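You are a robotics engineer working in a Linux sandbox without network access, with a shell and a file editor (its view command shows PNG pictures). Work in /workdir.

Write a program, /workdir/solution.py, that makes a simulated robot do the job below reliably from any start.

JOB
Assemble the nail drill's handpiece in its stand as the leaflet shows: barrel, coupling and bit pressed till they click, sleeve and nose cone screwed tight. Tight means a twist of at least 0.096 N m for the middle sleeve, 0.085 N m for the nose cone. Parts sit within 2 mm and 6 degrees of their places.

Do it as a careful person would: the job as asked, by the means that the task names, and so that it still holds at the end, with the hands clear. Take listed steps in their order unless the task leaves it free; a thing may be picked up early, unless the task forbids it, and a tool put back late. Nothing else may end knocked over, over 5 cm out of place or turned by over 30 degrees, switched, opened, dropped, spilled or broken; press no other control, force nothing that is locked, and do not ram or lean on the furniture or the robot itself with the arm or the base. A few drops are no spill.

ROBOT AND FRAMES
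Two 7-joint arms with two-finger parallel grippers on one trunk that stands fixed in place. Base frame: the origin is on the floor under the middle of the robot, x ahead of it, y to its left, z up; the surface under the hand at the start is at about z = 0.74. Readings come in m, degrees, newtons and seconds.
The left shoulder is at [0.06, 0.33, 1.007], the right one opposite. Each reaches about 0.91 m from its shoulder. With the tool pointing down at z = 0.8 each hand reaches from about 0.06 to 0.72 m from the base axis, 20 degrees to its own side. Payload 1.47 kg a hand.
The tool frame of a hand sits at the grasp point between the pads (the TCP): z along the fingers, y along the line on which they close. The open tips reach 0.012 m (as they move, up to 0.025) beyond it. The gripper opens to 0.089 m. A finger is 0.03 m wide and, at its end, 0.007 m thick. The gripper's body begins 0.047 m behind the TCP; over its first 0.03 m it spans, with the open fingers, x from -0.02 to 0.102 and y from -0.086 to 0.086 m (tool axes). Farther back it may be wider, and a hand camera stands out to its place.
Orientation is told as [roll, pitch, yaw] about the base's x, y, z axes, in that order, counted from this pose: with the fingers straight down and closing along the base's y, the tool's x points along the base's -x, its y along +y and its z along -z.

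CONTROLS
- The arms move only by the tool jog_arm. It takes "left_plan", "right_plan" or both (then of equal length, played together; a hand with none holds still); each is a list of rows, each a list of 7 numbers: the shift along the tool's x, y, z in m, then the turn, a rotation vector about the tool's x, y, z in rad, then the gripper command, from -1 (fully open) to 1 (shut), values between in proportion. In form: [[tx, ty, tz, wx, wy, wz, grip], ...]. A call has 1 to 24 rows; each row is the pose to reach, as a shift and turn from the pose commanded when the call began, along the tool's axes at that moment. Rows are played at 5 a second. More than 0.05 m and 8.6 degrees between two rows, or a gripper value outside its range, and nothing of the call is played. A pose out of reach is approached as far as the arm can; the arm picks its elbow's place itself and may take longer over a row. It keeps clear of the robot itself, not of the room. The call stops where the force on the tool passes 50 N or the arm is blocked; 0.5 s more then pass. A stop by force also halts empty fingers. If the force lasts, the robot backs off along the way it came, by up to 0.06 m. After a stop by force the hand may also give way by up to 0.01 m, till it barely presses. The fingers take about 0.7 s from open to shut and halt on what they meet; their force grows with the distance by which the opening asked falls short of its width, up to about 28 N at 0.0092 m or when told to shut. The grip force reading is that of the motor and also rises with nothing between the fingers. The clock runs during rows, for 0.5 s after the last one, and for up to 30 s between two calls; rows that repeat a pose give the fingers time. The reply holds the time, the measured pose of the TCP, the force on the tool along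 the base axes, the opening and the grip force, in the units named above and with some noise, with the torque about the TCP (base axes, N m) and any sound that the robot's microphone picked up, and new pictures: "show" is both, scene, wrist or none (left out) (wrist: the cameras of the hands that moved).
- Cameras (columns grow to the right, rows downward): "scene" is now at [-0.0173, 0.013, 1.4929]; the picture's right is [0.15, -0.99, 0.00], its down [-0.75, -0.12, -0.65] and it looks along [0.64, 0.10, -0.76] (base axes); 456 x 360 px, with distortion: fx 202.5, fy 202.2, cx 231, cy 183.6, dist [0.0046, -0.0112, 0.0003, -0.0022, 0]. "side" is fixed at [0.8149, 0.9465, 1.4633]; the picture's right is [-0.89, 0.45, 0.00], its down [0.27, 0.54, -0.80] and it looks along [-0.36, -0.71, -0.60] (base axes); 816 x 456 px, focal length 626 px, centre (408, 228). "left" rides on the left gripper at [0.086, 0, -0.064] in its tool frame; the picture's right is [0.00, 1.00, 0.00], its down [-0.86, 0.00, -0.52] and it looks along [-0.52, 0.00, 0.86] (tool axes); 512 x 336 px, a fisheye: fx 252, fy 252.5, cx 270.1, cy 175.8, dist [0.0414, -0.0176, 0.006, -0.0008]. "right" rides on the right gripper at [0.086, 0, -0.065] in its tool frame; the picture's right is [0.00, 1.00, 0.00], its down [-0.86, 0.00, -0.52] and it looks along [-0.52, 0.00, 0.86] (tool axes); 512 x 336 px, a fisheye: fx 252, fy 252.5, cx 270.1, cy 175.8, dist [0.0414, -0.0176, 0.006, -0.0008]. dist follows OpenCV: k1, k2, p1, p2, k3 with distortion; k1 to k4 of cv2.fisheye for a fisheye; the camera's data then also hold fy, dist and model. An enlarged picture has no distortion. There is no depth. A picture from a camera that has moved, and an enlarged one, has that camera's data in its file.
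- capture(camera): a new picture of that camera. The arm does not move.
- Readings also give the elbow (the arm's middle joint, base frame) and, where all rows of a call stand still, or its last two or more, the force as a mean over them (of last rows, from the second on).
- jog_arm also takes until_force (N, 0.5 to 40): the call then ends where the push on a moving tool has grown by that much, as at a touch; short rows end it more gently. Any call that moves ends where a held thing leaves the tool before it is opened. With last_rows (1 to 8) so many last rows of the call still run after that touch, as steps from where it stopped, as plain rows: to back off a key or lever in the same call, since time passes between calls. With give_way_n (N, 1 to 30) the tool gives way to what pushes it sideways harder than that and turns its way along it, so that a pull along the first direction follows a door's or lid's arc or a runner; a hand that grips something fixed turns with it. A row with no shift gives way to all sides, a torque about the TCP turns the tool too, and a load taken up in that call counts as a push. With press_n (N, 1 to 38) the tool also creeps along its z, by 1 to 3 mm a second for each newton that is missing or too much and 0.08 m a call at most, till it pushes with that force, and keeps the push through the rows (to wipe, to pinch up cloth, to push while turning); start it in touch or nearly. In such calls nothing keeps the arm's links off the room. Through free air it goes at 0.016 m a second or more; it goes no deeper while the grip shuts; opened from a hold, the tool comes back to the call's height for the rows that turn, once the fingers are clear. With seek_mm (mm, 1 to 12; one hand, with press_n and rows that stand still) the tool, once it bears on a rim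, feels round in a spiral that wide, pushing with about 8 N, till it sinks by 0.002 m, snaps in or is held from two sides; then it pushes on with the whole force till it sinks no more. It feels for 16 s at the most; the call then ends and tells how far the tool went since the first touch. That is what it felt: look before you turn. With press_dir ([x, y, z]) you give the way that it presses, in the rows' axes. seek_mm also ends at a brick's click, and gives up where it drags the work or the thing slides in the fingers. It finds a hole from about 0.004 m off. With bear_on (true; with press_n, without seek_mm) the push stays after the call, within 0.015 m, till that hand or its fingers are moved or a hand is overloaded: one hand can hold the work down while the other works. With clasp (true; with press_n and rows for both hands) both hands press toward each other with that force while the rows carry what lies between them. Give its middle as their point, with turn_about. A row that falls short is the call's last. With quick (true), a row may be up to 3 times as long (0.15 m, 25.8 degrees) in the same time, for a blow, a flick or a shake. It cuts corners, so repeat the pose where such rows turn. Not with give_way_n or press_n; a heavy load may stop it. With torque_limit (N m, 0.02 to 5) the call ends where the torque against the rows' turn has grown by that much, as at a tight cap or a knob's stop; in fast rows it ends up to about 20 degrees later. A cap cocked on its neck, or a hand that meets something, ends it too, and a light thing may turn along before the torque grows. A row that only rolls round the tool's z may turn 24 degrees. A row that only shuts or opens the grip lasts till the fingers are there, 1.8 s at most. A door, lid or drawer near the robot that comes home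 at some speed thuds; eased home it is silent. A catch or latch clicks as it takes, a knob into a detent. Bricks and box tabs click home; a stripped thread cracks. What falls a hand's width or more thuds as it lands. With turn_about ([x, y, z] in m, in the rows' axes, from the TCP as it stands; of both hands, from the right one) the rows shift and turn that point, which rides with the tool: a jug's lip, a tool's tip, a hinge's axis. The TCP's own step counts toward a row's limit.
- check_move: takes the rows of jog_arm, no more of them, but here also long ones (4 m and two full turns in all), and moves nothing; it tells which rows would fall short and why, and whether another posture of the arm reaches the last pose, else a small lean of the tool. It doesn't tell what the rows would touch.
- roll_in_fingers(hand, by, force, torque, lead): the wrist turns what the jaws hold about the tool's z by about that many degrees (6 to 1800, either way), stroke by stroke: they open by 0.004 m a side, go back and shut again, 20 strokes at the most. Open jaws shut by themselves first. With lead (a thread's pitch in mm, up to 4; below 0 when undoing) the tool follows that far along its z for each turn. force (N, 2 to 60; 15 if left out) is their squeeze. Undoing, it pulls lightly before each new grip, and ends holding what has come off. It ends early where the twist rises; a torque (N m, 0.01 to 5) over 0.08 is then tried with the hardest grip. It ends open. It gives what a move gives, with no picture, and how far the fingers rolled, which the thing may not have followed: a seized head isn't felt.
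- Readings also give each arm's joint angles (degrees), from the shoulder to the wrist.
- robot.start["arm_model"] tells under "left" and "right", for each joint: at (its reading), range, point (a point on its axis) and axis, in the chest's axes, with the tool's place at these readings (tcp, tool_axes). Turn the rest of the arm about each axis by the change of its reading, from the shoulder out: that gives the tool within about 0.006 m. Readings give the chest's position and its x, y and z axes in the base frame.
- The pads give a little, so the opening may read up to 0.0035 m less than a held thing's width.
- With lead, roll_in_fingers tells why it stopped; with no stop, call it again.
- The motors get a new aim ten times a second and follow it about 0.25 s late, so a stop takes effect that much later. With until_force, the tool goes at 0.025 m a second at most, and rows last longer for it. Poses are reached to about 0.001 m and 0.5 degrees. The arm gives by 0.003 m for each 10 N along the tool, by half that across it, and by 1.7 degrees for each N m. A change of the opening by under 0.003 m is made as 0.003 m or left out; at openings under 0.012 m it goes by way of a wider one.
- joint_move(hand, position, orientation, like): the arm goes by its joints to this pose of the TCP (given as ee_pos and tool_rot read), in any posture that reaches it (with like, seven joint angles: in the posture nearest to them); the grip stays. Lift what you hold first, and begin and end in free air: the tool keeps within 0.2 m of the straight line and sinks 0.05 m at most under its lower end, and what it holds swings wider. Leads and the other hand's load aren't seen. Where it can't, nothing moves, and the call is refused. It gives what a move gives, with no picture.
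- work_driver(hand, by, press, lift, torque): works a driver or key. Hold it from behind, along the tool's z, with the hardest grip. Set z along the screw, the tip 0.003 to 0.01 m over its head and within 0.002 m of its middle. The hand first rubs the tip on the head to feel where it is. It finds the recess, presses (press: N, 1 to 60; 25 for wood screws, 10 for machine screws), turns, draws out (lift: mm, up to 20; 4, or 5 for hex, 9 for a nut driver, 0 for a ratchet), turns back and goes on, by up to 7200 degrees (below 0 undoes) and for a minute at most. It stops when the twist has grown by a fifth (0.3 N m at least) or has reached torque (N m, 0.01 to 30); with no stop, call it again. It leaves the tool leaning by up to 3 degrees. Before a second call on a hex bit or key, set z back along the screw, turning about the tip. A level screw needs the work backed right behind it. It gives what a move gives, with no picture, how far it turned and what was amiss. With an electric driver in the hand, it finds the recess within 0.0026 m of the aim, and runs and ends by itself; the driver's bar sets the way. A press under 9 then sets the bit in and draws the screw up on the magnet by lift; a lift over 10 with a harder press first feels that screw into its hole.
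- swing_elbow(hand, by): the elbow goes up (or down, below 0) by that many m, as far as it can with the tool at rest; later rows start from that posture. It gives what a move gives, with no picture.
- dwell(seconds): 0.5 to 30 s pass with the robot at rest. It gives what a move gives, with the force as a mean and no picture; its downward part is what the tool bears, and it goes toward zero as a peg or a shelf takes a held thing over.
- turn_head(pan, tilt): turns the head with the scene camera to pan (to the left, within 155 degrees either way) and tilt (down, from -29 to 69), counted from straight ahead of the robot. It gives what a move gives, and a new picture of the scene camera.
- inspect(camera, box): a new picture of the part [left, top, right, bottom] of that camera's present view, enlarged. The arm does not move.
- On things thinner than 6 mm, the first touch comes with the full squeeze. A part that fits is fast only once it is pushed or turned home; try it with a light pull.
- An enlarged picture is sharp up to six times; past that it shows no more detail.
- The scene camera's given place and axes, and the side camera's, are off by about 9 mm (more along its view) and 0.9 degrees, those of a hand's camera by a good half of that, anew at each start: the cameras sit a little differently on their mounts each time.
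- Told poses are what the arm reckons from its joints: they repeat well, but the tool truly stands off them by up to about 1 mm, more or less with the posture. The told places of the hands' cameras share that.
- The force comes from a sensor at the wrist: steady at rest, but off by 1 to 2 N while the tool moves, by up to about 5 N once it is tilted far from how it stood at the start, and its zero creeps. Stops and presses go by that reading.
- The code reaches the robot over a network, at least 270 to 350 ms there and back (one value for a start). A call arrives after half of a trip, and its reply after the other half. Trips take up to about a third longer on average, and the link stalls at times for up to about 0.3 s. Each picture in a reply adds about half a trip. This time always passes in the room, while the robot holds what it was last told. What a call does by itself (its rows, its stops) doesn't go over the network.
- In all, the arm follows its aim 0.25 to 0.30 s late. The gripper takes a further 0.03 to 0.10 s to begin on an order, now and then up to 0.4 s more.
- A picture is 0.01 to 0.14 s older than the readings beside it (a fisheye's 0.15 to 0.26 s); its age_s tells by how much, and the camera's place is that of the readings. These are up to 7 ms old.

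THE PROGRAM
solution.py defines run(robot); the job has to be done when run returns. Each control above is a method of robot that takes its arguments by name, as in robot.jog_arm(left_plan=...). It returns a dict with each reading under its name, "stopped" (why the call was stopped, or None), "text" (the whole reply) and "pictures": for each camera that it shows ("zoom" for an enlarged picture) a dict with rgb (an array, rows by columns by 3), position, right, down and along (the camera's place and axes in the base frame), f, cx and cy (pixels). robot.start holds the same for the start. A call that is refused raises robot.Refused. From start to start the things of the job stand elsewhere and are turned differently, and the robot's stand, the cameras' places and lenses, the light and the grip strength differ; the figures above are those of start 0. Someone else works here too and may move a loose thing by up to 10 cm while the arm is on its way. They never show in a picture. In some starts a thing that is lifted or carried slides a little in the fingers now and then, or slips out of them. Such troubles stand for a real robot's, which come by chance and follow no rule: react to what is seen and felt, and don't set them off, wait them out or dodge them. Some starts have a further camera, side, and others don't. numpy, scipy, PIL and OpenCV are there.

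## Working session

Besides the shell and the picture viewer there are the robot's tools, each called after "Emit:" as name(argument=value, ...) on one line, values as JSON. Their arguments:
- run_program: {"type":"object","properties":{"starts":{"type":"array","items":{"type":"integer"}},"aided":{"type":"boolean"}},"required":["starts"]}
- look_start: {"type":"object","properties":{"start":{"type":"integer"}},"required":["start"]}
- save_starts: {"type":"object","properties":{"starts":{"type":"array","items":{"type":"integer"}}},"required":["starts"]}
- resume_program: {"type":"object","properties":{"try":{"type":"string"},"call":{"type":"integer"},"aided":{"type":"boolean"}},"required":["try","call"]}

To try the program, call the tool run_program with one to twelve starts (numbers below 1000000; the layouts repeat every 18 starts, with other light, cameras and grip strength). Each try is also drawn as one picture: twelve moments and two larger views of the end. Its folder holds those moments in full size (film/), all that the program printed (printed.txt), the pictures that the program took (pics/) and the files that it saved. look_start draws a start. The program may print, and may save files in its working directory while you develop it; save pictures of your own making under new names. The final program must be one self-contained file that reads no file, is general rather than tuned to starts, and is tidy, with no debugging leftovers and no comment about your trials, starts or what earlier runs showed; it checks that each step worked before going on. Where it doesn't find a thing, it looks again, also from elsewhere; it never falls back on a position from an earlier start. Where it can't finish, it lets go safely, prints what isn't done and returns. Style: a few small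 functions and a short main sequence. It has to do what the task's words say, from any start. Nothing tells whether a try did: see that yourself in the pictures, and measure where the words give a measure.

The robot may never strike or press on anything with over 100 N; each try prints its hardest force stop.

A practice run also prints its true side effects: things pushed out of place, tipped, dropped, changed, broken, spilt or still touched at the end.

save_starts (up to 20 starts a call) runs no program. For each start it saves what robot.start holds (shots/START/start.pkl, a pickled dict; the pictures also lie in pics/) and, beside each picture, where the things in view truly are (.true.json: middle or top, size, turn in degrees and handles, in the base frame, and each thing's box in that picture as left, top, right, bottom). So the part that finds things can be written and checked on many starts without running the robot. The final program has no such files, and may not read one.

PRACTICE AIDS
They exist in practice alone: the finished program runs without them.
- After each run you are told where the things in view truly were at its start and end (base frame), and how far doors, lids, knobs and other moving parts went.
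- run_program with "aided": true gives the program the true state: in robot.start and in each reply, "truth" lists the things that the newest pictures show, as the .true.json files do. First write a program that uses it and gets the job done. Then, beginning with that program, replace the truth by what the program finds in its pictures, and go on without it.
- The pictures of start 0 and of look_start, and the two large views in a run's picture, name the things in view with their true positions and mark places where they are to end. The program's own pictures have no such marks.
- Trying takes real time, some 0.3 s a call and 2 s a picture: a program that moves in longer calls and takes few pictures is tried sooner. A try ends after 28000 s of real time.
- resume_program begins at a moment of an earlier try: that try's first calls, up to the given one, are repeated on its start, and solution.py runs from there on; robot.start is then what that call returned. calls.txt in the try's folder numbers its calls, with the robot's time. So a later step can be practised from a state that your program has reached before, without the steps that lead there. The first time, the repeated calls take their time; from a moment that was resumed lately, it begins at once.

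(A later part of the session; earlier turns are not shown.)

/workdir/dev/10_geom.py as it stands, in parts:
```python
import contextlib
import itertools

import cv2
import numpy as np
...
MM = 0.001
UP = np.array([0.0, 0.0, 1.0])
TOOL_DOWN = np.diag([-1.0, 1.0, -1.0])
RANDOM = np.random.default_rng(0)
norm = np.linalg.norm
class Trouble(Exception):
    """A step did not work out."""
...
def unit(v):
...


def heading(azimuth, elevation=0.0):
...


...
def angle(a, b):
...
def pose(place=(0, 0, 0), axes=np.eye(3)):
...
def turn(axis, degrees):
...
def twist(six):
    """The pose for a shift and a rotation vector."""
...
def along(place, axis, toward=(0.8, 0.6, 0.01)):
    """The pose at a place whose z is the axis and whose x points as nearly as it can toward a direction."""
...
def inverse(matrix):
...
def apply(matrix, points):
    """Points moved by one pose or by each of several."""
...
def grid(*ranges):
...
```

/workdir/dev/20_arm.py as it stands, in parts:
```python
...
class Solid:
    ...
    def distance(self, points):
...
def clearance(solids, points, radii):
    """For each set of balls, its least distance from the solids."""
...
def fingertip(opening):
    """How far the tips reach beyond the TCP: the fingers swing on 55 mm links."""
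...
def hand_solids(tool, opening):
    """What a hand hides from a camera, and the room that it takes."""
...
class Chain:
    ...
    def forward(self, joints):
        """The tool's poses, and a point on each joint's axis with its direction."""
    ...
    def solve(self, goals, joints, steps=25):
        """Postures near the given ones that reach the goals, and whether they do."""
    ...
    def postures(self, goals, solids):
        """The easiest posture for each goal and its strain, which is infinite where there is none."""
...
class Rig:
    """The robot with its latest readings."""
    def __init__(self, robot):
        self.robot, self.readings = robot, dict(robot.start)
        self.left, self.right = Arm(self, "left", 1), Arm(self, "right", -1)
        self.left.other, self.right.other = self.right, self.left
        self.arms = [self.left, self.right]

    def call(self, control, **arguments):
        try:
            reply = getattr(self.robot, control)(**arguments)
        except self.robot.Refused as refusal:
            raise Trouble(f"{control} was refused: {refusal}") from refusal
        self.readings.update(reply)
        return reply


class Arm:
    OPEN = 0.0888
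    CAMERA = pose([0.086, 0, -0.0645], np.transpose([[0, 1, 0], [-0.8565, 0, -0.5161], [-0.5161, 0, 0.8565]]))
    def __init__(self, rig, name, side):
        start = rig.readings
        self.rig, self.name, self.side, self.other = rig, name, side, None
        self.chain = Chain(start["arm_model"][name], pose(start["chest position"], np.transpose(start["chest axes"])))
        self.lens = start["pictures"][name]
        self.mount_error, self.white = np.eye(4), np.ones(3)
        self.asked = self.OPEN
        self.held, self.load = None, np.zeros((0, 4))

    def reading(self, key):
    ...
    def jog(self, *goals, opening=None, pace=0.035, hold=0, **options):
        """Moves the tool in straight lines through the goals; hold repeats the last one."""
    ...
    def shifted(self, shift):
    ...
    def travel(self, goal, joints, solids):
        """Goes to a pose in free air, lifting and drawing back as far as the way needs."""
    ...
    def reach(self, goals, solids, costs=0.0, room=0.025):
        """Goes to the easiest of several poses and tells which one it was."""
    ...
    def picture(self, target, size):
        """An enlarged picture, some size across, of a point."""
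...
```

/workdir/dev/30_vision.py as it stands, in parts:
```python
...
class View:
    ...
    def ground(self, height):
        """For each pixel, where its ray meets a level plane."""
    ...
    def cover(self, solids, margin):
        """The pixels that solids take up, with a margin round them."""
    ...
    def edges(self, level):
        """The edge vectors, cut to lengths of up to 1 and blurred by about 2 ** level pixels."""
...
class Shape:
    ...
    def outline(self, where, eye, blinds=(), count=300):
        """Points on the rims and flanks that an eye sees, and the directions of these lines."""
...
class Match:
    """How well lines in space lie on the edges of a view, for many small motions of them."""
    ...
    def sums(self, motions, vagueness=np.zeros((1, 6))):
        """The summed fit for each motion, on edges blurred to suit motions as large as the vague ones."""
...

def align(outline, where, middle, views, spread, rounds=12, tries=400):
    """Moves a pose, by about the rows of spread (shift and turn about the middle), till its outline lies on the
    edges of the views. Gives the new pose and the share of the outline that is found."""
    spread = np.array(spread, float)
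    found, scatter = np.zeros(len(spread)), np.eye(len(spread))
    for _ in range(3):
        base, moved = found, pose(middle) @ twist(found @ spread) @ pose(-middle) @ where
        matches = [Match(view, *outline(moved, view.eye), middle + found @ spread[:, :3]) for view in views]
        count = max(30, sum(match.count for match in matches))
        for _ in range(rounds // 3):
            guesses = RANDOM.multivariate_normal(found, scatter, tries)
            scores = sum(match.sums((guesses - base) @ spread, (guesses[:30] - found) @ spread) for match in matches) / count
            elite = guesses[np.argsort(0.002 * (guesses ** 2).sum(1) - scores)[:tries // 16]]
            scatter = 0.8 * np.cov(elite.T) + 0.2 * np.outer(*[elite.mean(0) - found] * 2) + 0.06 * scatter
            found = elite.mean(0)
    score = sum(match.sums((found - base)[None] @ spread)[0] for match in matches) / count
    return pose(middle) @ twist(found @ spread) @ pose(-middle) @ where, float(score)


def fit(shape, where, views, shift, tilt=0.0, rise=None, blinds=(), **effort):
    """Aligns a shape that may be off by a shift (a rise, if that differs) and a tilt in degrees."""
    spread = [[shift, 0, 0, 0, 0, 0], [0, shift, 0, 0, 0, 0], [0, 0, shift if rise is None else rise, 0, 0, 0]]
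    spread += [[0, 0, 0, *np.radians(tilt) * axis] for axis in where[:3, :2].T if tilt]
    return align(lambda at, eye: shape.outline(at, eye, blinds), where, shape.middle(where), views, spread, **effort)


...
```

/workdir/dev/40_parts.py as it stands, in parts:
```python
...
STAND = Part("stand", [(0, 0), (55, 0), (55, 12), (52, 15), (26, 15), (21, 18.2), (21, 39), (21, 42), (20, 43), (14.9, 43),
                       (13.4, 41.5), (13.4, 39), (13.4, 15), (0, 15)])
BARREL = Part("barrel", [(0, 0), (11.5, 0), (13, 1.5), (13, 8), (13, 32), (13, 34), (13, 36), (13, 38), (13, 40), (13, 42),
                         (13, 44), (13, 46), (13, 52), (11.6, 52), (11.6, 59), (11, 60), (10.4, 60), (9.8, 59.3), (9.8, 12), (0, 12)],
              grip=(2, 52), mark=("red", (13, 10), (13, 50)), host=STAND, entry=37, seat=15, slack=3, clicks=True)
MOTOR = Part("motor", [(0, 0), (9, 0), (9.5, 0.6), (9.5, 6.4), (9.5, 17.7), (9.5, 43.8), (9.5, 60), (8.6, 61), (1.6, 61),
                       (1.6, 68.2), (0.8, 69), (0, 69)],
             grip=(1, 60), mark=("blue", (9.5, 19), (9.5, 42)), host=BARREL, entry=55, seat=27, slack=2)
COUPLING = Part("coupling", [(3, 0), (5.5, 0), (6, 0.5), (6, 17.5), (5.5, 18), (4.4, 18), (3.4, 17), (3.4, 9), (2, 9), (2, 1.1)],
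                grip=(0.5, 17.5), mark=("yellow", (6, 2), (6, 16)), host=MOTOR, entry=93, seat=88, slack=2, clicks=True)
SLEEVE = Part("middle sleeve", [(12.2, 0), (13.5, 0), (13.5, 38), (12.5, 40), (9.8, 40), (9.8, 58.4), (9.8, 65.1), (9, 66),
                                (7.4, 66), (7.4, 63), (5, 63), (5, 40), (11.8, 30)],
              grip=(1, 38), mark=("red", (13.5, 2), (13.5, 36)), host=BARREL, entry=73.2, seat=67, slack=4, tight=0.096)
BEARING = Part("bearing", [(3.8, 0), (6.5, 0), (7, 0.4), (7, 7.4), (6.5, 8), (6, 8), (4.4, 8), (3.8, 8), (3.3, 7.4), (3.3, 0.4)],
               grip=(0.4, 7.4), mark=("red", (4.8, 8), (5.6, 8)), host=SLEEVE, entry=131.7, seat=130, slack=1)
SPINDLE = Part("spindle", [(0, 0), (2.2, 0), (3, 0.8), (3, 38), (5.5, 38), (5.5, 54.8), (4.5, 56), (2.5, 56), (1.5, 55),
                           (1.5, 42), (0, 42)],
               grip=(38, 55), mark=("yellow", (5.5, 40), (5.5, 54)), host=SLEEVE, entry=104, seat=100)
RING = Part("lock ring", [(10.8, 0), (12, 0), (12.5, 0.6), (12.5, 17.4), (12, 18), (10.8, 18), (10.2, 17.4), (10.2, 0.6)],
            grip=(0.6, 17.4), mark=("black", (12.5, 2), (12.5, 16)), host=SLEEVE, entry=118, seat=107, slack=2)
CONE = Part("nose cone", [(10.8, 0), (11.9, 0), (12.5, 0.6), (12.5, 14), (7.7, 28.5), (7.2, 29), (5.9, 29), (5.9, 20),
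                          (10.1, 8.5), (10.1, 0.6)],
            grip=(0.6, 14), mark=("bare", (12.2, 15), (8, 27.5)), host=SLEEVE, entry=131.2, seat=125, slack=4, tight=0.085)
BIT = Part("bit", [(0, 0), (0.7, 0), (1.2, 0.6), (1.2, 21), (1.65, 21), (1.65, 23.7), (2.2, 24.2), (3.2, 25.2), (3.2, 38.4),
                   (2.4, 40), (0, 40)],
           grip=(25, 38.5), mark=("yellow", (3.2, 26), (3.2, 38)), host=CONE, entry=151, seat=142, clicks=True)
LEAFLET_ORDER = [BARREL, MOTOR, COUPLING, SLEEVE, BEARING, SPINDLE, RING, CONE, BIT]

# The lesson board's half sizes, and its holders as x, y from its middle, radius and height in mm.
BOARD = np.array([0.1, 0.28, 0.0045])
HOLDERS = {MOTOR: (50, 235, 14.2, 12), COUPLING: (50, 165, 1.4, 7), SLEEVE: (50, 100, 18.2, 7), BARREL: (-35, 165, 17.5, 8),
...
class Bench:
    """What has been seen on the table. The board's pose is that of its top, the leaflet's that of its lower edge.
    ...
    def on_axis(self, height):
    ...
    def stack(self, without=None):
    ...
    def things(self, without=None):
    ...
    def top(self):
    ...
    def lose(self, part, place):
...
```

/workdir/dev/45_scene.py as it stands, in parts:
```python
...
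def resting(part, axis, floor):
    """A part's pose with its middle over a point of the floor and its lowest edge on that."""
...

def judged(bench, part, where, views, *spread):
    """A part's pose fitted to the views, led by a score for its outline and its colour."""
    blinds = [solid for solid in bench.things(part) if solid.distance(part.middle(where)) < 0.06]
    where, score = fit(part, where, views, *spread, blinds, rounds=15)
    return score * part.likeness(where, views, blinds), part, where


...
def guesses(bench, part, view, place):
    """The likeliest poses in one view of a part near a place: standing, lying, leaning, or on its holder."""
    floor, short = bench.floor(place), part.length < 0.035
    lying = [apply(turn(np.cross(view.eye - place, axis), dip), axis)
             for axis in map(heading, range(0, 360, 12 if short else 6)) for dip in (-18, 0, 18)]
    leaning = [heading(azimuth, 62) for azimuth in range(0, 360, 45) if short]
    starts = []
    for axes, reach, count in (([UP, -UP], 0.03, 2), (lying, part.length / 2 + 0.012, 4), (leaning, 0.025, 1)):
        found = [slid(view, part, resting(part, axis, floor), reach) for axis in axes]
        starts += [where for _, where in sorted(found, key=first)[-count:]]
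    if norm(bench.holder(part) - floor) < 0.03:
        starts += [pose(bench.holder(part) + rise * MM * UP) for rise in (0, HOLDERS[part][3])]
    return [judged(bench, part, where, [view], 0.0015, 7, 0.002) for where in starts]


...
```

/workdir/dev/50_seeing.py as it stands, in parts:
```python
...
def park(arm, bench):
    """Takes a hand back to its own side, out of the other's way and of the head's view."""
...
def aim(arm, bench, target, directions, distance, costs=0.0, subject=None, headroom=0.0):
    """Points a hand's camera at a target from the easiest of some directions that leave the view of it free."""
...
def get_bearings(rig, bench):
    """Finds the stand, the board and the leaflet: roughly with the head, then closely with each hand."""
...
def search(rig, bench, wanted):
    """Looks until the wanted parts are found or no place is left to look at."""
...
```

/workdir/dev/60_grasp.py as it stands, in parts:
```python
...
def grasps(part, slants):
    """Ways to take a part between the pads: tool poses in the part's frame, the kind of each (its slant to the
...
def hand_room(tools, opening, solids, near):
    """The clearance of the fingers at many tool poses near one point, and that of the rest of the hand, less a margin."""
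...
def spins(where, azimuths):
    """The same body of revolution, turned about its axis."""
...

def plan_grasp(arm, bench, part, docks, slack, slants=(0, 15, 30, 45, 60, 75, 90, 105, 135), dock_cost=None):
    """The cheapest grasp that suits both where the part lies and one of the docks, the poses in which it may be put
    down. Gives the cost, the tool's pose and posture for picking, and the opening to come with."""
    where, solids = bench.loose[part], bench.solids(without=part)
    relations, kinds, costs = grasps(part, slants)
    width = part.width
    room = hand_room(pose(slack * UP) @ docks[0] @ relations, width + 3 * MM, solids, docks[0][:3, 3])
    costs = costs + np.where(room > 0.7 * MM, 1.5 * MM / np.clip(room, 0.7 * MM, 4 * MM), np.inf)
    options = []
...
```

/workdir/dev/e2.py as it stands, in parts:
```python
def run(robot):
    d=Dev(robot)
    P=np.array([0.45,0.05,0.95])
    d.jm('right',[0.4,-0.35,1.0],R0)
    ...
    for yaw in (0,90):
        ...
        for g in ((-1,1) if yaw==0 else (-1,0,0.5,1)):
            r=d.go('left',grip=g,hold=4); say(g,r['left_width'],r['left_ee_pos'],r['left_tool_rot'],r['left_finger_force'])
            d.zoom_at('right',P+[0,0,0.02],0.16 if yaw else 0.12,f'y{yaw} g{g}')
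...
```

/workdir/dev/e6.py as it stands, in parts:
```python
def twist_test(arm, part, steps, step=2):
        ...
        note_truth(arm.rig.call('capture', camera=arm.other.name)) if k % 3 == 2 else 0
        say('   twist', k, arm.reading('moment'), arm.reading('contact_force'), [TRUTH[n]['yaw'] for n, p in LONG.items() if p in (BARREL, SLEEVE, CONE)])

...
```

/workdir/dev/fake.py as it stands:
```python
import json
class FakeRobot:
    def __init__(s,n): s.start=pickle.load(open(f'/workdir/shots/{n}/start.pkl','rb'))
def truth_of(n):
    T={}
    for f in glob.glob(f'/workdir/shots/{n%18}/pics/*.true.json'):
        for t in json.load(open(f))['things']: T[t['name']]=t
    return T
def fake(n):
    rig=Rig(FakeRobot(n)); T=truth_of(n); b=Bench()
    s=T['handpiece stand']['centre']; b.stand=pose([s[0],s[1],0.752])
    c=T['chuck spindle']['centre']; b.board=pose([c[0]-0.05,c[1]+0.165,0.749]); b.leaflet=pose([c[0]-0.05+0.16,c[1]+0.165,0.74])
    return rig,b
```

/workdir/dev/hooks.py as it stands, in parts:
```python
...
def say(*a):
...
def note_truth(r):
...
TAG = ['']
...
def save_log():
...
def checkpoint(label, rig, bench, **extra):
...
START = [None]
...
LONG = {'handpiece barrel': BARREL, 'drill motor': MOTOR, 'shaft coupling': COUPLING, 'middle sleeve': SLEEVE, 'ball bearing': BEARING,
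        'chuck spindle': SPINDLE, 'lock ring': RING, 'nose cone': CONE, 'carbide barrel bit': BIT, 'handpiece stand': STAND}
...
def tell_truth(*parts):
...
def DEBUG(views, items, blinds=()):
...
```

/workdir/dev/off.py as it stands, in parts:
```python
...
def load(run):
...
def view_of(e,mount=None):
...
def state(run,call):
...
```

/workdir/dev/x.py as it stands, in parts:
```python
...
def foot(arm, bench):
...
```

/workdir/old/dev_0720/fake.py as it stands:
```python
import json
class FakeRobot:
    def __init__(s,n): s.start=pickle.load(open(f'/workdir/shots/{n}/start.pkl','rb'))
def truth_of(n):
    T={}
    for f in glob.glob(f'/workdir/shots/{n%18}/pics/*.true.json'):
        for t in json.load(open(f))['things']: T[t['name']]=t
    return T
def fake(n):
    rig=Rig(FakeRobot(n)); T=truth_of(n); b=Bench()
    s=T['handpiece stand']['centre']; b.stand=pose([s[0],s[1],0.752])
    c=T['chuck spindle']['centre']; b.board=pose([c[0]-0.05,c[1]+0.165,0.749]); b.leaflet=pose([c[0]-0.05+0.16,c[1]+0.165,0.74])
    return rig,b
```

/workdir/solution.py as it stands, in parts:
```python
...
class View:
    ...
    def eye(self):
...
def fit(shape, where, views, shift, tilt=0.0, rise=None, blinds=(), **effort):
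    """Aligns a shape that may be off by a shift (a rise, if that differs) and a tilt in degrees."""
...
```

```bash
cd /workdir && python3 - <<'E'
p='dev/60_grasp.py'; s=open(p).read()
a=s.index('def plan_grasp(')
s=s[:a]+'''def plan_grasp(arm, bench, part, docks, slack, slants, dock_cost=None):
    """The cheapest grasp that suits both where the part lies and one of the docks, the poses in which it may be put
    down. Gives the cost, the tool's pose and posture for picking, and the opening to come with."""
    where, solids, width = bench.loose[part], bench.solids(without=part), part.width
    relations, kinds, costs = grasps(part, slants)
    room = hand_room(pose(slack * UP) @ docks[0] @ relations, width + 3 * MM, solids, docks[0][:3, 3])
    costs = costs + np.where(room > 0.7 * MM, 1.5 * MM / np.clip(room, 0.7 * MM, 4 * MM), np.inf)
    options = []
    for kind in np.unique(kinds[np.isfinite(costs)]):
        usable = np.flatnonzero((kinds == kind) & np.isfinite(costs))
        goals = docks @ relations[usable[costs[usable].argmin()]]
        strain = arm.chain.postures(goals, solids)[1] + (dock_cost(arm, goals) if dock_cost else 0)
        docking = strain[hand_room(goals, width, solids, docks[0][:3, 3]) > -slack].min(initial=np.inf)
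        for spin in spins(along(where[:3, 3], where[:3, 2], UP + [0.01, 0, 0]), range(0, 360, 10)) if docking < np.inf else []:
            tools = spin @ relations[usable]
            if tools[0, 2, 2] < -0.25:
                rooms = np.array([hand_room(tools, width + 2 * gap, solids, where[:3, 3]) for gap in (2 * MM, 4.5 * MM)])
                totals = np.where(rooms > 0.8 * MM, costs[usable] + 3 * MM / np.clip(rooms, 0.8 * MM, 4 * MM) + [[0.8], [0]], np.inf)
                wide, best = np.unravel_index(totals.argmin(), totals.shape)
                options.append((totals.min() + 0.5 * docking, tools[best], width + (4 * MM, 9 * MM)[wide]))
    options = [option for option in options if option[0] < np.inf]
    if not options:
        return np.inf, None, None, None
    totals, tools, openings = (np.array(column) for column in zip(*options))
    joints, strain = arm.chain.postures(tools, solids)
    totals += 0.5 * strain + 0.3 * RANDOM.random(len(totals))
    for best in np.argsort(totals)[:np.isfinite(totals).sum()]:
        way = tools[best] @ np.array([pose([0, 0, -back]) for back in (0.005, 0.012, 0.025, 0.04, 0.06)])
        if hand_room(way, openings[best], solids, where[:3, 3]).min() > 0.5 * MM:
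            return totals[best], tools[best], joints[best], openings[best]
    return np.inf, None, None, None


def sprawl(arm, tools):
    """A cost for tool poses over the stack that is low where the hand leaves the other one a view across it."""
    wanted = heading(180 - arm.side * 50)
    return 4 * (tools[:, :3, 1] @ wanted) ** 2 + 1 - (tools[:, :3, :3] @ [0.3, 0, -1]) @ wanted


def docks_at(place):
    return spins(pose(place), range(0, 360, 15))


def free_spot(bench, part):
    """A clear place on the table in front of the board that both hands reach."""
    spots = apply(bench.board, grid(np.arange(-0.22, -0.149, 0.02), np.arange(-0.2, 0.21, 0.02), [0.02]))
    others = [solid for other, where in bench.loose.items() if other is not part for solid in other.solids(where)]
    costs = norm(spots[:, :2] - [0.45, 0], axis=1) - 5 * np.minimum(clearance(others, spots[:, None], 0), 0.09)
    return np.r_[spots[costs.argmin(), :2], bench.table]


def plan_pick(rig, bench, part):
    """The arm and the grasp for taking a part to the stack or, where none suits both ends of that way, for laying it
    on a free spot. Gives the docks on that spot too, or None."""
    spot, slants = free_spot(bench, part), (0, 15, 30, 45, 60, 70, 80, 90)
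    lying = np.array([resting(part, axis, spot) for axis in map(heading, (180, 150, 210, 120, 240))])
    lying = np.array([along(where[:3, 3], where[:3, 2], -UP) @ turn(UP, spin) for spin in (0, -25, 25) for where in lying])
    routes = [(0, None, (docks_at(bench.on_axis(part.seat)), part.slack, slants, sprawl)),
              (6, lying, (lying, 0, (45, 60, 75, 90, 105, 120, 135)))]
    best = (np.inf,)
    for extra, docks, terms in routes:
        for arm in rig.arms if best[0] > extra + 3 else []:
            cost, *grasp = plan_grasp(arm, bench, part, *terms)
            say('  plan', arm.name, extra, cost)
            if cost + extra < best[0]:
                best = (cost + extra, arm, grasp, docks)
    if best[0] == np.inf:
        bench.lose(part, part.middle(bench.loose[part]))
        raise Trouble(f"no way was found to take the {part.name}")
    return best[1:]
'''
open(p,'w').write(s)

p='dev/20_arm.py'; s=open(p).read()
s=s.replace('''        self.robot, self.readings = robot, dict(robot.start)
''','''        self.robot, self.readings, self.clicks = robot, dict(robot.start), 0
''')
s=s.replace('''        self.readings.update(reply)
        return reply
''','''        self.readings.update(reply)
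        self.clicks += bool(re.search("heard.*(snap|click)", reply["text"]))
        if any(arm.held is not None and arm.opening < 1.2 * MM for arm in self.arms):
            raise Trouble("a part slipped out of the fingers")
        return reply
''')
s=s.replace('''        self.held, self.load = None, np.zeros((0, 4))
''','''        self.held, self.load, self.source = None, np.zeros((0, 4)), None
''')
open(p,'w').write(s)
p='dev/10_geom.py'; s=open(p).read()
s=s.replace("import itertools\n","import itertools\nimport re\n")
open(p,'w').write(s)
E
cat > dev/70_handling.py <<'E'


# ---------------------------------------------------------------- picking and carrying

def take_hold(arm, part, where):
    """Notes how a part sits in the hand: the pads have centred it."""
    held = inverse(arm.tool) @ where
    middle, axis = part.middle(held) * [1, 0, 1], unit(held[:3, 2] * [1, 0, 1])
    arm.held = along(middle - axis * part.length / 2, axis, UP + [1e-3, 0, 0])
    arm.load = np.array([[*apply(arm.held, [0, 0, z]), r] for r, z0, z1 in part.bands
                         for z in np.linspace(min(z0 + r / 2, z1), max(z1 - r / 2, z0), 4)])
    arm.source = arm.tool @ arm.held


def pick(arm, bench, part, tool, joints, opening):
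    """Takes a part up, after a last look at whether it is still there."""
    TAG[0] = 'pick ' + part.name
    where, above = bench.loose[part], tool @ pose([0, 0, -0.06])
    park(arm.other, bench)
    arm.travel(above, arm.chain.solve(above[None], joints[None])[0][0], bench.solids())
    arm.jog(opening=opening)
    blinds = hand_solids(arm.tool, arm.opening) + bench.solids(without=part)
    view = arm.picture(part.middle(where), part.length + 0.03)
    seen, score = fit(part, where, [view], 0.0015, 1.5, 0.0003, blinds)
    say('  last look', score, (part.middle(seen) - part.middle(where)) * 1e3, angle(seen[:3, 2], where[:3, 2]))
    DEBUG([view], [(part, seen)], blinds)
    bench.lose(part, part.middle(where))
    if score < 0.25:
        raise Trouble(f"the {part.name} is not where it was")
    tool = seen @ inverse(where) @ tool
    blocked = arm.jog(tool @ pose([0, 0, -0.025]), pace=0.005, until_force=8)["stopped"]
    blocked = blocked or arm.jog(tool, pace=0.003, until_force=6)["stopped"]
    say('  at grasp', (inverse(tool) @ arm.tool)[:3, 3] * 1e3, arm.reading('contact_force'), blocked)
    if norm((arm.tool - tool)[:3, 3]) < 2 * MM:
        arm.jog(opening=0, hold=1)
    say('  closed', arm.opening, arm.reading('finger_force'), arm.reading('contact_force'))
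    if not -3.5 * MM < arm.opening - part.width < 2 * MM:
        arm.jog(opening=opening)
        arm.jog(above, pace=0.01)
        raise Trouble(f"the fingers missed the {part.name}")
    take_hold(arm, part, seen)
    arm.jog(arm.shifted(0.025 * UP), pace=0.004)
    arm.jog(arm.shifted(0.04 * UP), pace=0.015)
    say('  lifted', arm.opening, arm.reading('contact_force'))


def let_go(arm, part):
    """Opens the fingers a little and draws the hand away."""
    arm.held, arm.load = None, np.zeros((0, 4))
    arm.jog(opening=part.width + 8 * MM, hold=1)
    arm.jog(pose(0.05 * UP) @ arm.tool @ pose([0, 0, -0.015]), pace=0.012)


def put_down(arm, bench, part, docks):
    """Sets the held part down in the easiest of several poses."""
    goals = docks @ inverse(arm.held)
    low = hand_room(goals, part.width, bench.solids(), docks[0][:3, 3]) < -MM
    goal = goals[arm.reach(pose(0.04 * UP) @ goals, bench.solids(), 3 * goals[:, 2, 2] + 50 * low, room=0.005)]
    arm.jog(pose(-2 * MM * UP) @ goal, pace=0.002, until_force=5)
    say('  put down', (arm.tool - goal)[:3, 3] * 1e3, arm.reading('contact_force'))
    bench.lose(part, part.middle(arm.tool @ arm.held))
    let_go(arm, part)


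def fetch(rig, bench, part):
    """Takes a part up in a grasp that suits the stack, by way of the table if need be, and gives the arm that has it."""
    for _ in range(3):
        if part not in bench.loose:
            search(rig, bench, [part])
        if part not in bench.loose:
            break
        arm, grasp, docks = plan_pick(rig, bench, part)
        say('  grasp', arm.name, grasp[2], (inverse(bench.loose[part]) @ grasp[0])[:3, 2:].T.round(3), 'direct' if docks is None else 'staged')
        pick(arm, bench, part, *grasp)
        if docks is None:
            return arm
        put_down(arm, bench, part, docks)
    raise Trouble(f"the {part.name} could not be fetched")


def free_hands(rig, bench, part):
    """Puts a part that is still held back where it came from, or notes where it slipped out."""
    for arm in rig.arms:
        if arm.held is not None and arm.opening > 1.2 * MM:
            with contextlib.suppress(Trouble):
                put_down(arm, bench, part, arm.source[None])
        if arm.held is not None and arm.opening < 1.2 * MM:
            bench.lose(part, part.middle(arm.tool @ arm.held))
            arm.held, arm.load = None, np.zeros((0, 4))
E
cat > dev/80_assembly.py <<'E'


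# ---------------------------------------------------------------- work at the stack

def upright_at(arm, place):
    """The tool's pose that stands the held part upright on a place, with the least turn."""
    return along(place, UP, (arm.tool @ arm.held)[:3, 0]) @ inverse(arm.held)


def foot_height(arm, bench):
    return (arm.tool @ arm.held - bench.stand)[2, 3]


def watch(arm, bench, height, across=None):
    """Points a hand's camera at the stack from its own side and low down, as nearly as may be along a direction."""
    offsets = grid(range(0, 101, 10), (10, 18, 28))
    directions = np.array([heading(180 - arm.side * azimuth, elevation) for azimuth, elevation in offsets])
    costs = offsets[:, 1] / 25 + (2 * RANDOM.random(len(offsets)) if across is None else 6 * (1 - (directions @ across) ** 2))
    aim(arm, bench, bench.on_axis(height), directions, 0.22, costs)


def register(view, bench, host, blinds):
    """Shifts a view's camera till the mouth of a fitted part shows where it is reckoned to be; gives the score."""
    where, (right, down, ahead) = pose(bench.on_axis(bench.fitted[host])), view.camera[:3, :3].T
    mouth, blinds = apply(where, [0, 0, host.length]), blinds + bench.stack(without=host)
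    spread = [[*1.5 * MM * right, 0, 0, 0], [*1.5 * MM * down, 0, 0, 0], [0, 0, 0, *ahead * (0.025 if host is MOTOR else 0.005)]]
    seen, score = align(lambda at, eye: host.outline(at, eye, blinds), where, mouth, [view], spread, rounds=15)
    say('    register', host.name, score, (apply(seen, [0, 0, host.length]) - mouth) * 1e3)
    if score > 0.15:
        view.camera = pose(mouth - apply(seen, [0, 0, host.length])) @ view.camera
    return score


def observe(arm, bench, part, doubt):
    """Measures, in a picture from each hand, how the held part hangs over its host, and tells by how much that differs
    from what was reckoned. It may have slid between the pads by about the doubt."""
    where, hand = arm.tool @ arm.held, hand_solids(arm.tool, arm.opening)
    low, high = min(bench.fitted[part.host] + part.host.length - 0.03, part.entry), foot_height(arm, bench) + part.length + 0.01
    views = [each.picture(bench.on_axis((low + high) / 2), high - low) for each in (arm, arm.other)]
    if max([register(view, bench, part.host, hand + part.solids(where)) for view in views]) < 0.2:
        DEBUG(views, [(part, where), (part.host, pose(bench.on_axis(bench.fitted[part.host])))], hand)
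        raise Trouble(f"the {part.host.name} is not where it was")
    blinds, (x, y, z) = hand + bench.stack(), arm.tool[:3, :3].T
    results = []
    for slide in (MM, doubt, doubt):
        spread = [[*slide * x, 0, 0, 0], [*MM * y, 0, 0, 0], [*slide * z, 0, 0, 0], [0, 0, 0, *25 * slide * y],
                  [0, 0, 0, *0.02 * unit(np.cross(y, where[:3, 2]))]]
        results.append(align(lambda at, eye: part.outline(at, eye, blinds), where, part.middle(where), views, spread, rounds=18))
    seen, score = max(results, key=lambda result: result[1])
    say('  held', (seen - where)[:3, 3] * 1e3, 'tilt', angle(seen[:3, 2], UP), 'score', [round(r[1], 2) for r in results], 'off', (seen - bench.stand)[:2, 3] * 1e3)
    DEBUG(views, [(part, seen), (part.host, pose(bench.on_axis(bench.fitted[part.host])))], hand)
    if score < 0.2:
        raise Trouble(f"the {part.name} was not made out in the fingers")
    arm.held = inverse(arm.tool) @ seen
    return norm(apply(seen, [[0, 0, 0], [0, 0, 0.03]]) - apply(where, [[0, 0, 0], [0, 0, 0.03]]), axis=1).max()


def line_up(arm, bench, part):
    """Stands the held part upright just over the stack, till the pictures agree that it is there."""
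    observe(arm, bench, part, 4 * MM)
    for _ in range(3):
        arm.jog(upright_at(arm, bench.on_axis(bench.top() + 4 * MM)), pace=0.005)
        if observe(arm, bench, part, 2 * MM) < 1.2 * MM:
            return


def insert(arm, bench, part):
    """Brings the held part over the stack, lowers it into its host and lets go; tells whether it clicked."""
    TAG[0] = 'insert ' + part.name
    goals = docks_at(bench.on_axis(bench.top() + 0.014)) @ inverse(arm.held)
    seated = hand_room(pose((part.seat + part.slack - bench.top() - 0.014) * UP) @ goals, part.width, bench.solids(), bench.on_axis(0.1))
    reachable = arm.chain.postures(pose((part.seat - bench.top() - 0.014) * UP) @ goals, bench.solids())[1] < np.inf
    arm.reach(goals, bench.solids(), sprawl(arm, goals) + 9 * (seated < -MM) + 9 * ~reachable, room=MM)
    watch(arm.other, bench, bench.top(), arm.tool[:3, 1])
    clicks = arm.rig.clicks
    for attempt in range(4):
        line_up(arm, bench, part)
        arm.jog(upright_at(arm, bench.on_axis(bench.top() + 2 * MM)), upright_at(arm, bench.on_axis(part.seat - 2 * MM)),
                pace=0.0016, until_force=7)
        say('  lowered to', foot_height(arm, bench) * 1e3, arm.reading('contact_force'))
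        if foot_height(arm, bench) < part.entry:
            break
        arm.jog(upright_at(arm, bench.on_axis(bench.top() + 6 * MM)), pace=0.005)
    else:
        raise Trouble(f"the {part.name} does not go in")
    if part.clicks and arm.rig.clicks == clicks:
        arm.jog(upright_at(arm, bench.on_axis(part.seat - 7 * MM)), pace=0.001, until_force=22)
        say('  pushed to', foot_height(arm, bench) * 1e3, arm.reading('contact_force'))
    bench.fitted[part] = max(part.seat, foot_height(arm, bench))
    let_go(arm, part)
    return arm.rig.clicks > clicks


def measure(arm, bench, part):
    """Finds, with a camera that watches the stack, how far a part that was put on it stands over its seat."""
    TAG[0] = 'measure ' + part.name
    for _ in range(3):
        blinds = hand_solids(arm.other.tool, arm.other.opening)
        low, high = bench.fitted[part.host] + part.host.length - 0.04, bench.fitted[part] + part.length + 0.015
        view = arm.picture(bench.on_axis((low + high) / 2), high - low)
        register(view, bench, part.host, blinds)
        blinds += bench.stack(without=part)
        where, score = max((fit(part, pose(bench.on_axis(height)), [view], 0.0004, 1.5, 0.002, blinds, rounds=18)
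                            for height in (part.seat, part.seat + 4 * MM, bench.fitted[part])), key=lambda result: result[1])
        say('  measured', (where - bench.stand)[:3, 3] * 1e3, 'tilt', angle(where[:3, 2], UP), score); tell_truth(part, STAND)
        DEBUG([view], [(part, where), (part.host, pose(bench.on_axis(bench.fitted[part.host])))], blinds)
        if score > 0.25:
            bench.fitted[part] = (where - bench.stand)[2, 3]
            return bench.fitted[part] - part.seat
        watch(arm, bench, bench.top())
    bench.lose(part, bench.on_axis(0))
    raise Trouble(f"the {part.name} is not on the stack")


def over_stack(rig, bench, part, opening):
    """Brings the hand that reaches best straight over the topmost part. Gives its arm, and the tool's pose that has
    the fingertips level with that part's foot."""
    TAG[0] = 'over ' + part.name
    where, rise = pose(bench.on_axis(bench.fitted[part])), bench.top() - bench.fitted[part] + 0.03
    goals = spins(pose((rise + fingertip(opening)) * UP) @ where @ pose(axes=TOOL_DOWN), range(0, 360, 30))
    arm = min(rig.arms, key=lambda each: each.chain.postures(goals, bench.solids())[1].min())
    park(arm.other, bench)
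    goal = goals[arm.reach(goals, bench.solids(), room=0.01)]
    arm.jog(opening=max(opening, 0.03))
    views, blinds = [], bench.stack(without=part)
    for spin in (-90 * np.sign(arm.joints[6] * arm.chain.forward(arm.joints[None])[2][0, 6] @ goal[:3, 2]), 0):
        arm.jog(goal @ turn(UP, spin))
        views.append(arm.picture(part.middle(where), part.length + 0.04))
        views[-1].ignored = views[-1].cover(hand_solids(arm.tool, arm.opening), MM)
    seen, score = fit(part, where, views, 0.0015, 0, 0.001, blinds, rounds=18)
    say('  over', arm.name, (seen - where)[:3, 3] * 1e3, score, np.degrees(arm.joints[6])); DEBUG(views, [(part, seen)], blinds)
    if score < 0.2:
        raise Trouble(f"the {part.name} was not made out from above")
    arm.jog(opening=opening)
    return arm, pose((seen - where)[:3, 3] - rise * UP) @ goal


def press(rig, bench, part):
    """Pushes a part down with a fingertip, harder and harder, till it clicks; gives the arm and whether it did."""
    arm, goal = over_stack(rig, bench, part, 0.0)
    goal = goal @ pose([0, 3.5 * MM if part is BIT else 0, -part.length])
    clicks, unloaded = rig.clicks, arm.reading("contact_force")[2]
    arm.jog(pose(6 * MM * UP) @ goal, pace=0.01)
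    arm.jog(pose(-3 * MM * UP) @ goal, pace=0.001, until_force=4)
    for _ in range(25):
        say('    press', (arm.tool - goal)[2, 3] * 1e3, arm.reading('contact_force'))
        if rig.clicks > clicks or arm.reading("contact_force")[2] - unloaded > (37 if part.clicks else 8):
            break
        arm.jog(arm.shifted(-1.3 * MM * UP))
    arm.jog(pose(0.03 * UP) @ goal, pace=0.01)
    return arm, rig.clicks > clicks


def screw(rig, bench, part, back_first):
    """Turns a part down its thread till the twist is well over what it needs; gives the arm and whether it got there."""
    arm, goal = over_stack(rig, bench, part, part.width + 9 * MM)
    goal = pose(max(part.grip[0] + 1.5 * MM, part.grip[1] - 0.016) * UP) @ goal
    arm.jog(pose(0.012 * UP) @ goal, goal, pace=0.004, until_force=6)
    if back_first:
        rig.call("roll_in_fingers", hand=arm.name, by=-360, force=40, lead=-PITCH)
    for _ in range(3):
        stopped = rig.call("roll_in_fingers", hand=arm.name, by=900, force=20, torque=1.35 * part.tight, lead=PITCH)["stopped"]
        say('    rolled', (arm.tool - goal)[:3, 3] * 1e3, arm.reading('contact_force'))
        if stopped:
            break
    arm.jog(opening=part.width + 8 * MM)
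    arm.jog(arm.shifted((bench.top() - bench.fitted[part] + 0.02) * UP), pace=0.012)
    return arm, "torque" in (stopped or "")


def assemble(rig, bench, part):
    """Puts a part in its place and makes it fast, going over a step again where it did not work."""
    fast, turned = False, False
    for attempt in range(9):
        try:
            if attempt in (3, 6) and part not in bench.fitted:
                get_bearings(rig, bench)
            if part not in bench.fitted:
                arm = fetch(rig, bench, part)
                fast = insert(arm, bench, part)
                if abs(measure(arm.other, bench, part)) < TOLERANCE and (fast or not (part.clicks or part.tight)):
                    return True
            arm, done = screw(rig, bench, part, turned) if part.tight else press(rig, bench, part)
            fast, turned = done or (fast and part.clicks), True
            watch(arm, bench, bench.top())
            if abs(measure(arm, bench, part)) < TOLERANCE and (fast or not (part.clicks or part.tight)):
                return True
            raise Trouble(f"the {part.name} is not home")
        except Trouble as trouble:
            print(f"Trouble: {trouble}.")
            say('TROUBLE', trouble); tell_truth(part)
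            free_hands(rig, bench, part)
    return False


def run(robot):
    rig, bench, undone = Rig(robot), Bench(), list(LEAFLET_ORDER)
    try:
        get_bearings(rig, bench)
        search(rig, bench, undone)
        checkpoint('searched', rig, bench)
        while undone and assemble(rig, bench, undone[0]):
            bench.fitted[undone[0]] = undone[0].seat
            checkpoint('done ' + undone[0].name, rig, bench)
            undone.pop(0)
    except Trouble as trouble:
        print(f"Trouble: {trouble}.")
    for arm in rig.arms:
        with contextlib.suppress(Trouble):
            park(arm, bench)
    print("Not fitted: " + ", ".join(part.name for part in undone) if undone else "The handpiece is assembled.")
E
python3 - <<'E'
p='/workdir/dev/40_parts.py'; s=open(p).read()
s=s.replace("LEAFLET_ORDER = [BARREL, MOTOR, COUPLING, SLEEVE, BEARING, SPINDLE, RING, CONE, BIT]\n","LEAFLET_ORDER = [BARREL, MOTOR, COUPLING, SLEEVE, BEARING, SPINDLE, RING, CONE, BIT]\nPITCH = 1.1  # of both threads, in mm\nTOLERANCE = 1.6 * MM  # by which a part that is home may seem off its seat\n")
open(p,'w').write(s)
E
cat > dev/main.py <<'E'

_run = run
def run(robot):
    START[0] = robot.start; note_truth(robot.start)
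    try:
        _run(robot)
    except Exception:
        say(traceback.format_exc())
    save_log()
E
cat /tmp/o1 /tmp/o2 | wc -l
```

```text
0
```

```bash
cat /tmp/bash_jobs.1000/ff016da523ac/stdout | awk '/<<<</ || /^15/ {print; next} {printf "%s:%s %s/%s %s | ", $1, $4, $5, $7, $12} END{print ""}' | cut -c1-2500
```

```text
0:0.43>cone 0.44/0.32 27s | 0:0.58>ring 0.52/0.44 43s | 0:0.53>coupling 0.50/0.31 32s | 0:0.51>motor 0.45/0.15 35s | 0:0.46>barrel 0.46/0.19 32s | 0 88 sleeve 0.30>sleeve 0.15 alt 0.23 flip 0.09 err 13.9 32s <<<<
0 96 bearing 0.47>bearing 0.31 alt 0.18 flip 0.21 err 173.5 33s <<<<
0:0.48>sleeve 0.48/0.24 40s | 0:0.41>bearing 0.45/0.16 28s | 0:0.53>spindle 0.52/0.23 31s | 0:0.52>bit 0.44/0.16 38s | 7:0.47>spindle 0.46/0.25 27s | 7:0.63>ring 0.60/0.45 29s | 7:0.52>sleeve 0.45/0.23 28s | 7 75 motor 0.31>cone 0.26 alt 0.10 flip 0.11 err 3.5 24s <<<<
7:0.54>motor 0.48/0.16 30s | 7:0.58>coupling 0.56/0.21 19s | 7:0.45>barrel 0.42/0.18 31s | 7:0.41>bearing 0.45/0.14 44s | 7:0.56>bit 0.47/0.13 31s | 7 118 spindle 0.34>spindle 0.26 alt 0.21 flip 0.23 err 516.4 37s <<<<
7 126 cone 0.25>cone 0.12 alt 0.14 flip 0.05 err 847.4 32s <<<<
7 132 ring 0.34>cone 0.14 alt 0.14 flip 0.12 err 846.5 26s <<<<
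8:0.30>cone 0.37/0.18 25s | 8:0.62>ring 0.61/0.49 36s | 8:0.61>coupling 0.53/0.42 35s | 8 80 cone 0.22>cone 0.20 alt 0.16 flip 0.19 err 159.3 39s <<<<
8:0.52>sleeve 0.47/0.33 36s | 8 95 bit 0.38>bit 0.24 alt 0.21 flip 0.17 err 491.0 34s <<<<
8:0.47>barrel 0.50/0.19 48s | 8:0.56>motor 0.47/0.16 36s | 8:0.43>bearing 0.48/0.15 25s | 8:0.52>spindle 0.53/0.30 34s | 8:0.50>bit 0.52/0.13 32s | 10:0.59>ring 0.61/0.46 31s | 10:0.45>sleeve 0.38/0.20 27s | 10:0.53>motor 0.46/0.17 33s | 10:0.55>coupling 0.56/0.28 35s | 10:0.45>barrel 0.36/0.35 34s | 10 90 cone 0.21>cone 0.14 alt 0.12 flip 0.12 err 576.8 32s <<<<
10 96 bit 0.21>spindle 0.15 alt 0.13 flip 0.12 err 447.9 38s <<<<
10:0.41>bearing 0.46/0.15 25s | 10:0.53>spindle 0.43/0.28 33s | 10 117 cone 0.18>cone 0.12 alt 0.14 flip 0.06 err 203.8 38s <<<<
10:0.52>bit 0.53/0.21 27s | 10 132 spindle 0.33>spindle 0.21 alt 0.17 flip 0.17 err 567.8 25s <<<<
9:0.46>bit 0.50/0.44 38s | 9:0.56>ring 0.54/0.44 35s | 9:0.48>barrel 0.50/0.30 33s | 9:0.55>sleeve 0.56/0.29 33s | 9:0.60>coupling 0.58/0.25 29s | 9:0.58>motor 0.51/0.18 31s | 9 97 coupling 0.39>coupling 0.40 alt 0.32 flip 0.39 err 99.4 33s <<<<
9:0.43>bearing 0.47/0.16 40s | 9:0.53>spindle 0.45/0.24 41s | 12 46 sleeve 0.32>sleeve 0.24 alt 0.23 flip 0.09 err 565.7 26s <<<<
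12:0.59>ring 0.52/0.36 43s | 12:0.45>cone 0.45/0.20 34s | 12:0.51>barrel 0.50/0.31 33s | 12:0.62>coupling 0.62/0.25 43s | 12:0.51>sleeve 0.55/0.21 34s | 12:0.62>motor 0.53/0.15 35s | 12 105 spindle 0.22>coupling 0.27 alt 0.20 flip 0.26 err 6.1 35s <<<<
12:0.42>bearing 0.43/0.15 22s | 12:0.49>spindle 0.41/0.32 27s | 12:0.47>bit 0.47/0.15 40s | 11:0.57>ring 0.55/0.43 29s | 11:0.40>cone 0.42/0.20 22s | 11:0.46>sleeve 0.50/0.22 9s | 11 76 barrel 0.41>cone 0.14 alt 0.12 flip 0.10 err 325.6 8s <<<<
11:0.48>barrel 0.51/0.32 9s | 11:0.58>coupling 0.54/0.19 10s | 11:0.54>motor 0.48/0.22 9s | 11:0.39>bearing 0.43/0.15 10s | 11:0.53>spindle 0.51/0.27 9s | 11:0.50>bit 0.46/0.15 9s | : /  | 15.0: cone 0.40 | ring 0.51 | coupling 0.46 | | motor 0.51 | barrel 0.54 sleeve 0.51 sleeve 0.50 sleeve 0.29 coupling 0.14 | | |
15.7: ring 0.19 | | spindle 0.27 | ring 0.53 -0.26 -0.25 | sleeve 0.67 cone 0.44 motor 0.36 | cone 0.38 coupling 0.34 barrel 0.30 | | | -0.40 -0.38 |
15.8: | | cone 0.44 ring 0.38 coupling 0.37 spindle 0.26 | -0.27 | sleeve 0.62 barrel 0.53 barrel 0.41 sleeve 0.31 | | motor 0.53 | |
15.10: cone 0.49 | ring 0.56 cone 0.48 | cone 0.27 | -0.27 | sleeve 0.56 motor 0.46 sleeve 0.25 | coupling 0.40 | barrel 0.63 barrel 0.41 motor 0.30 coupling 0.12 | motor 0.28 |
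15.9: cone 0.48 | | spindle 0.25 | ring 0.46 cone 0.44 | barrel 0.58 sleeve 0.47 barrel 0.44 sleeve 0.38 coupling 0.32 | | motor 0.45 sleeve 0.32 | |
15.12: -0.37 | | ring 0.45 | cone 0.48 -0.36 -0.25 | barrel 0.61 barrel 0.39 coupling 0.38 | sleeve 0.50 sleeve 0.37 motor 0.34 coupling 0.27 coupling 0.13 | | |
15.11: ring 0.51 cone 0.47 | | ring 0.13 | | sleeve 0.61 sleeve 0.34 sleeve 0.29 -0.28 coupling 0.16 | barrel 0.65 coupling 0.46 barrel 0.44 | motor 0.42 | |
```

```bash
cd /workdir && sed -i '1s/^import sys,glob,pickle,time,os$/import sys,glob,pickle,time,os\nos.environ["OMP_NUM_THREADS"]=os.environ["OPENBLAS_NUM_THREADS"]="1"/' dev/off.py && cat > /tmp/mkcases.py <<'E'
exec(open('/workdir/dev/off.py').read())
exec(open('/workdir/dev/fake.py').read())
N={v:k for k,v in LONG.items()}; C=[]
for n in (0,7,8,9,10,11,12):
    r='15.%d'%n; L=load(r); rig,b,_=state(r,'*searched'); T=truth_of(n)
    good={p:w for p,w in b.loose.items() if norm(p.middle(w)-T[N[p]]['centre'])<0.003}
    for i,e in enumerate(L):
        if e['tag'] in('examine','second') and e['n']<140:
            v=view_of(e); place=v.ground(b.table+0.018)[256,256]
            for p,w in good.items():
                if p not in (BEARING,SPINDLE,BIT) and min(s.distance(place) for s in p.solids(w))<0.012: C.append((r,i,p.name,w))
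pickle.dump(C,open('/tmp/cases.pkl','wb')); print(len(C))
E
python3 /tmp/mkcases.py; cat > /tmp/t6.py <<'E'
exec(open('/workdir/dev/off.py').read()); cv2.setNumThreads(1)
P={p.name:p for p in LEAFLET_ORDER}; C=pickle.load(open('/tmp/cases.pkl','rb')); cache={}
def make(blur,step):
    def slid(view, part, where, reach):
        steps = np.arange(-reach, reach, step * MM)
        shifts = grid(steps, steps, *[[0]] * 4)
        match = Match(view, *part.outline(where, view.eye, count=120), part.middle(where))
        scores = match.sums(shifts, blur * MM * np.eye(6)[:2]) / max(match.count, 30)
        return scores.max(), pose(shifts[scores.argmax(), :3]) @ where
    return slid
for blur,step in eval(sys.argv[1]):
    slid=make(blur,step); bad=[]; t=time.time()
    for r,i,name,w in C:
        if r not in cache: cache[r]=(load(r),state(r,'*bearings')[1])
        L,b=cache[r]; v=view_of(L[i]); p=P[name]; place=v.ground(b.table+0.018)[256,256]
        v.ignored=v.cover([s for s in b.things()[1:] if s not in b.clutter],MM)
        true=judged(b,p,w,[v],0.001,2,0.001)[0]; g=max(guesses(b,p,v,place),key=first)
        if g[0]<0.85*true: bad.append('%s#%d%s %s %.2f/%.2f'%(r[3:],L[i]['n'],L[i]['tag'][0],name[:6],g[0],true))
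    print(blur,step,len(bad),'%ds'%(time.time()-t),bad,flush=True)
E
(python3 /tmp/t6.py "[(2,1.7),(4,2)]" > /tmp/o1 2>&1 & python3 /tmp/t6.py "[(8,2.5),(4,1.5)]" > /tmp/o2 2>&1; wait); cat /tmp/o1 /tmp/o2
```

```text
86
2 1.7 6 81s ['0#46s nose c 0.27/0.49', '0#88e middle 0.30/0.47', '0#92s middle 0.25/0.51', '0#96e middle 0.33/0.48', '0#100s middle 0.43/0.57', '8#95e barrel 0.26/0.48']
4 2 8 67s ['0#46s nose c 0.26/0.49', '0#92s middle 0.25/0.51', '0#96e middle 0.34/0.48', '0#100s middle 0.29/0.57', '8#95e barrel 0.27/0.48', '8#99s barrel 0.35/0.54', '10#64s middle 0.25/0.42', '12#85s barrel 0.29/0.48']
8 2.5 9 55s ['0#46s nose c 0.26/0.49', '0#88e middle 0.30/0.47', '0#96e middle 0.29/0.48', '0#100s middle 0.25/0.57', '8#95e barrel 0.19/0.48', '8#99s barrel 0.30/0.54', '8#103s barrel 0.23/0.54', '10#64s middle 0.26/0.42', '12#85s barrel 0.29/0.48']
4 1.5 6 94s ['0#46s nose c 0.26/0.49', '0#96e middle 0.33/0.48', '0#100s middle 0.29/0.57', '8#95e barrel 0.27/0.48', '8#99s barrel 0.30/0.54', '12#85s barrel 0.30/0.48']
```

```bash
cd /workdir && python3 - <<'E'
p='dev/30_vision.py'; s=open(p).read()
a=s.index('def align('); b=s.index('def fit(')
s=s[:a]+'''def align(outline, where, middle, views, spread, apparent=np.inf, rounds=12, tries=400):
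    """Moves a pose, by about the rows of spread (shift and turn about the middle) but in the pictures by no more than
    about the apparent distance, till its outline lies on their edges. Gives it with the share of the outline found."""
    spread = np.array(spread, float)
    found, scatter = np.zeros(len(spread)), None
    for _ in range(3):
        base, moved = found, pose(middle) @ twist(found @ spread) @ pose(-middle) @ where
        matches = [Match(view, *outline(moved, view.eye), middle + found @ spread[:, :3]) for view in views]
        count = max(30, sum(match.count for match in matches))
        if scatter is None:
            effects = np.hstack([spread @ m.rates * norm(middle - m.view.eye) / m.view.focal / apparent for m in matches])
            scatter = inverse(np.eye(len(spread)) + effects @ effects.T / count)
        for _ in range(rounds // 3):
            guesses = RANDOM.multivariate_normal(found, scatter, tries)
            scores = sum(match.sums((guesses - base) @ spread, (guesses[:30] - found) @ spread) for match in matches) / count
            elite = guesses[np.argsort(0.002 * (guesses ** 2).sum(1) - scores)[:tries // 16]]
            scatter = 0.8 * np.cov(elite.T) + 0.2 * np.outer(*[elite.mean(0) - found] * 2) + 0.06 * scatter
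            found = elite.mean(0)
    score = sum(match.sums((found - base)[None] @ spread)[0] for match in matches) / count
    return pose(middle) @ twist(found @ spread) @ pose(-middle) @ where, float(score)


'''+s[b:]
open(p,'w').write(s)
p='dev/45_scene.py'; s=open(p).read()
s=s.replace('''def judged(bench, part, where, views, *spread):''','''def judged(bench, part, where, views, shift, tilt, apparent):''')
s=s.replace("where, score = fit(part, where, views, *spread, blinds, rounds=15)","where, score = fit(part, where, views, shift, tilt, blinds=blinds, apparent=apparent, rounds=18)")
s=s.replace("return [judged(bench, part, where, [view], 0.0015, 7, 0.002) for where in starts]","return [judged(bench, part, where, [view], *SP) for where in starts]")
open(p,'w').write(s)
E
sed -i 's/for blur,step in eval/for blur,step,SP in eval/; s/print(blur,step,/print(blur,step,SP,/; s/judged(b,p,w,\[v\],0.001,2,0.001)/judged(b,p,w,[v],0.001,2,1)/' /tmp/t6.py
(python3 /tmp/t6.py "[(2,1.7,(.007,14,.0015)),(4,2,(.007,14,.0015)),(4,2,(.007,14,.003))]" > /tmp/o1 2>&1 & python3 /tmp/t6.py "[(3,2,(.01,20,.0015)),(3,2,(.005,10,.001)),(3,2,(.007,14,.002))]" > /tmp/o2 2>&1; wait); cat /tmp/o1 /tmp/o2
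```

```text
2 1.7 (0.007, 14, 0.0015) 3 83s ['0#46s nose c 0.26/0.49', '0#88e middle 0.30/0.47', '0#96e middle 0.32/0.48']
4 2 (0.007, 14, 0.0015) 6 70s ['0#46s nose c 0.27/0.49', '0#88e middle 0.39/0.47', '0#96e middle 0.35/0.48', '8#99s barrel 0.33/0.54', '10#64s middle 0.26/0.42', '12#85s barrel 0.32/0.48']
4 2 (0.007, 14, 0.003) 7 71s ['0#46s nose c 0.26/0.49', '0#88e middle 0.39/0.47', '0#96e middle 0.33/0.48', '7#73s middle 0.27/0.43', '8#99s barrel 0.36/0.54', '10#64s middle 0.26/0.42', '12#85s barrel 0.33/0.48']
3 2 (0.01, 20, 0.0015) 6 67s ['0#46s nose c 0.25/0.49', '0#96e middle 0.33/0.48', '8#99s barrel 0.35/0.54', '10#64s middle 0.26/0.42', '11#108s motor 0.32/0.53', '12#85s barrel 0.32/0.48']
3 2 (0.005, 10, 0.001) 7 68s ['0#46s nose c 0.27/0.49', '0#96e middle 0.34/0.48', '8#95e barrel 0.26/0.48', '8#99s barrel 0.33/0.54', '10#64s middle 0.26/0.42', '11#108s motor 0.32/0.53', '12#85s barrel 0.32/0.48']
3 2 (0.007, 14, 0.002) 6 70s ['0#46s nose c 0.26/0.49', '0#96e middle 0.35/0.48', '8#99s barrel 0.35/0.54', '10#64s middle 0.26/0.42', '11#108s motor 0.38/0.53', '12#85s barrel 0.33/0.48']
```

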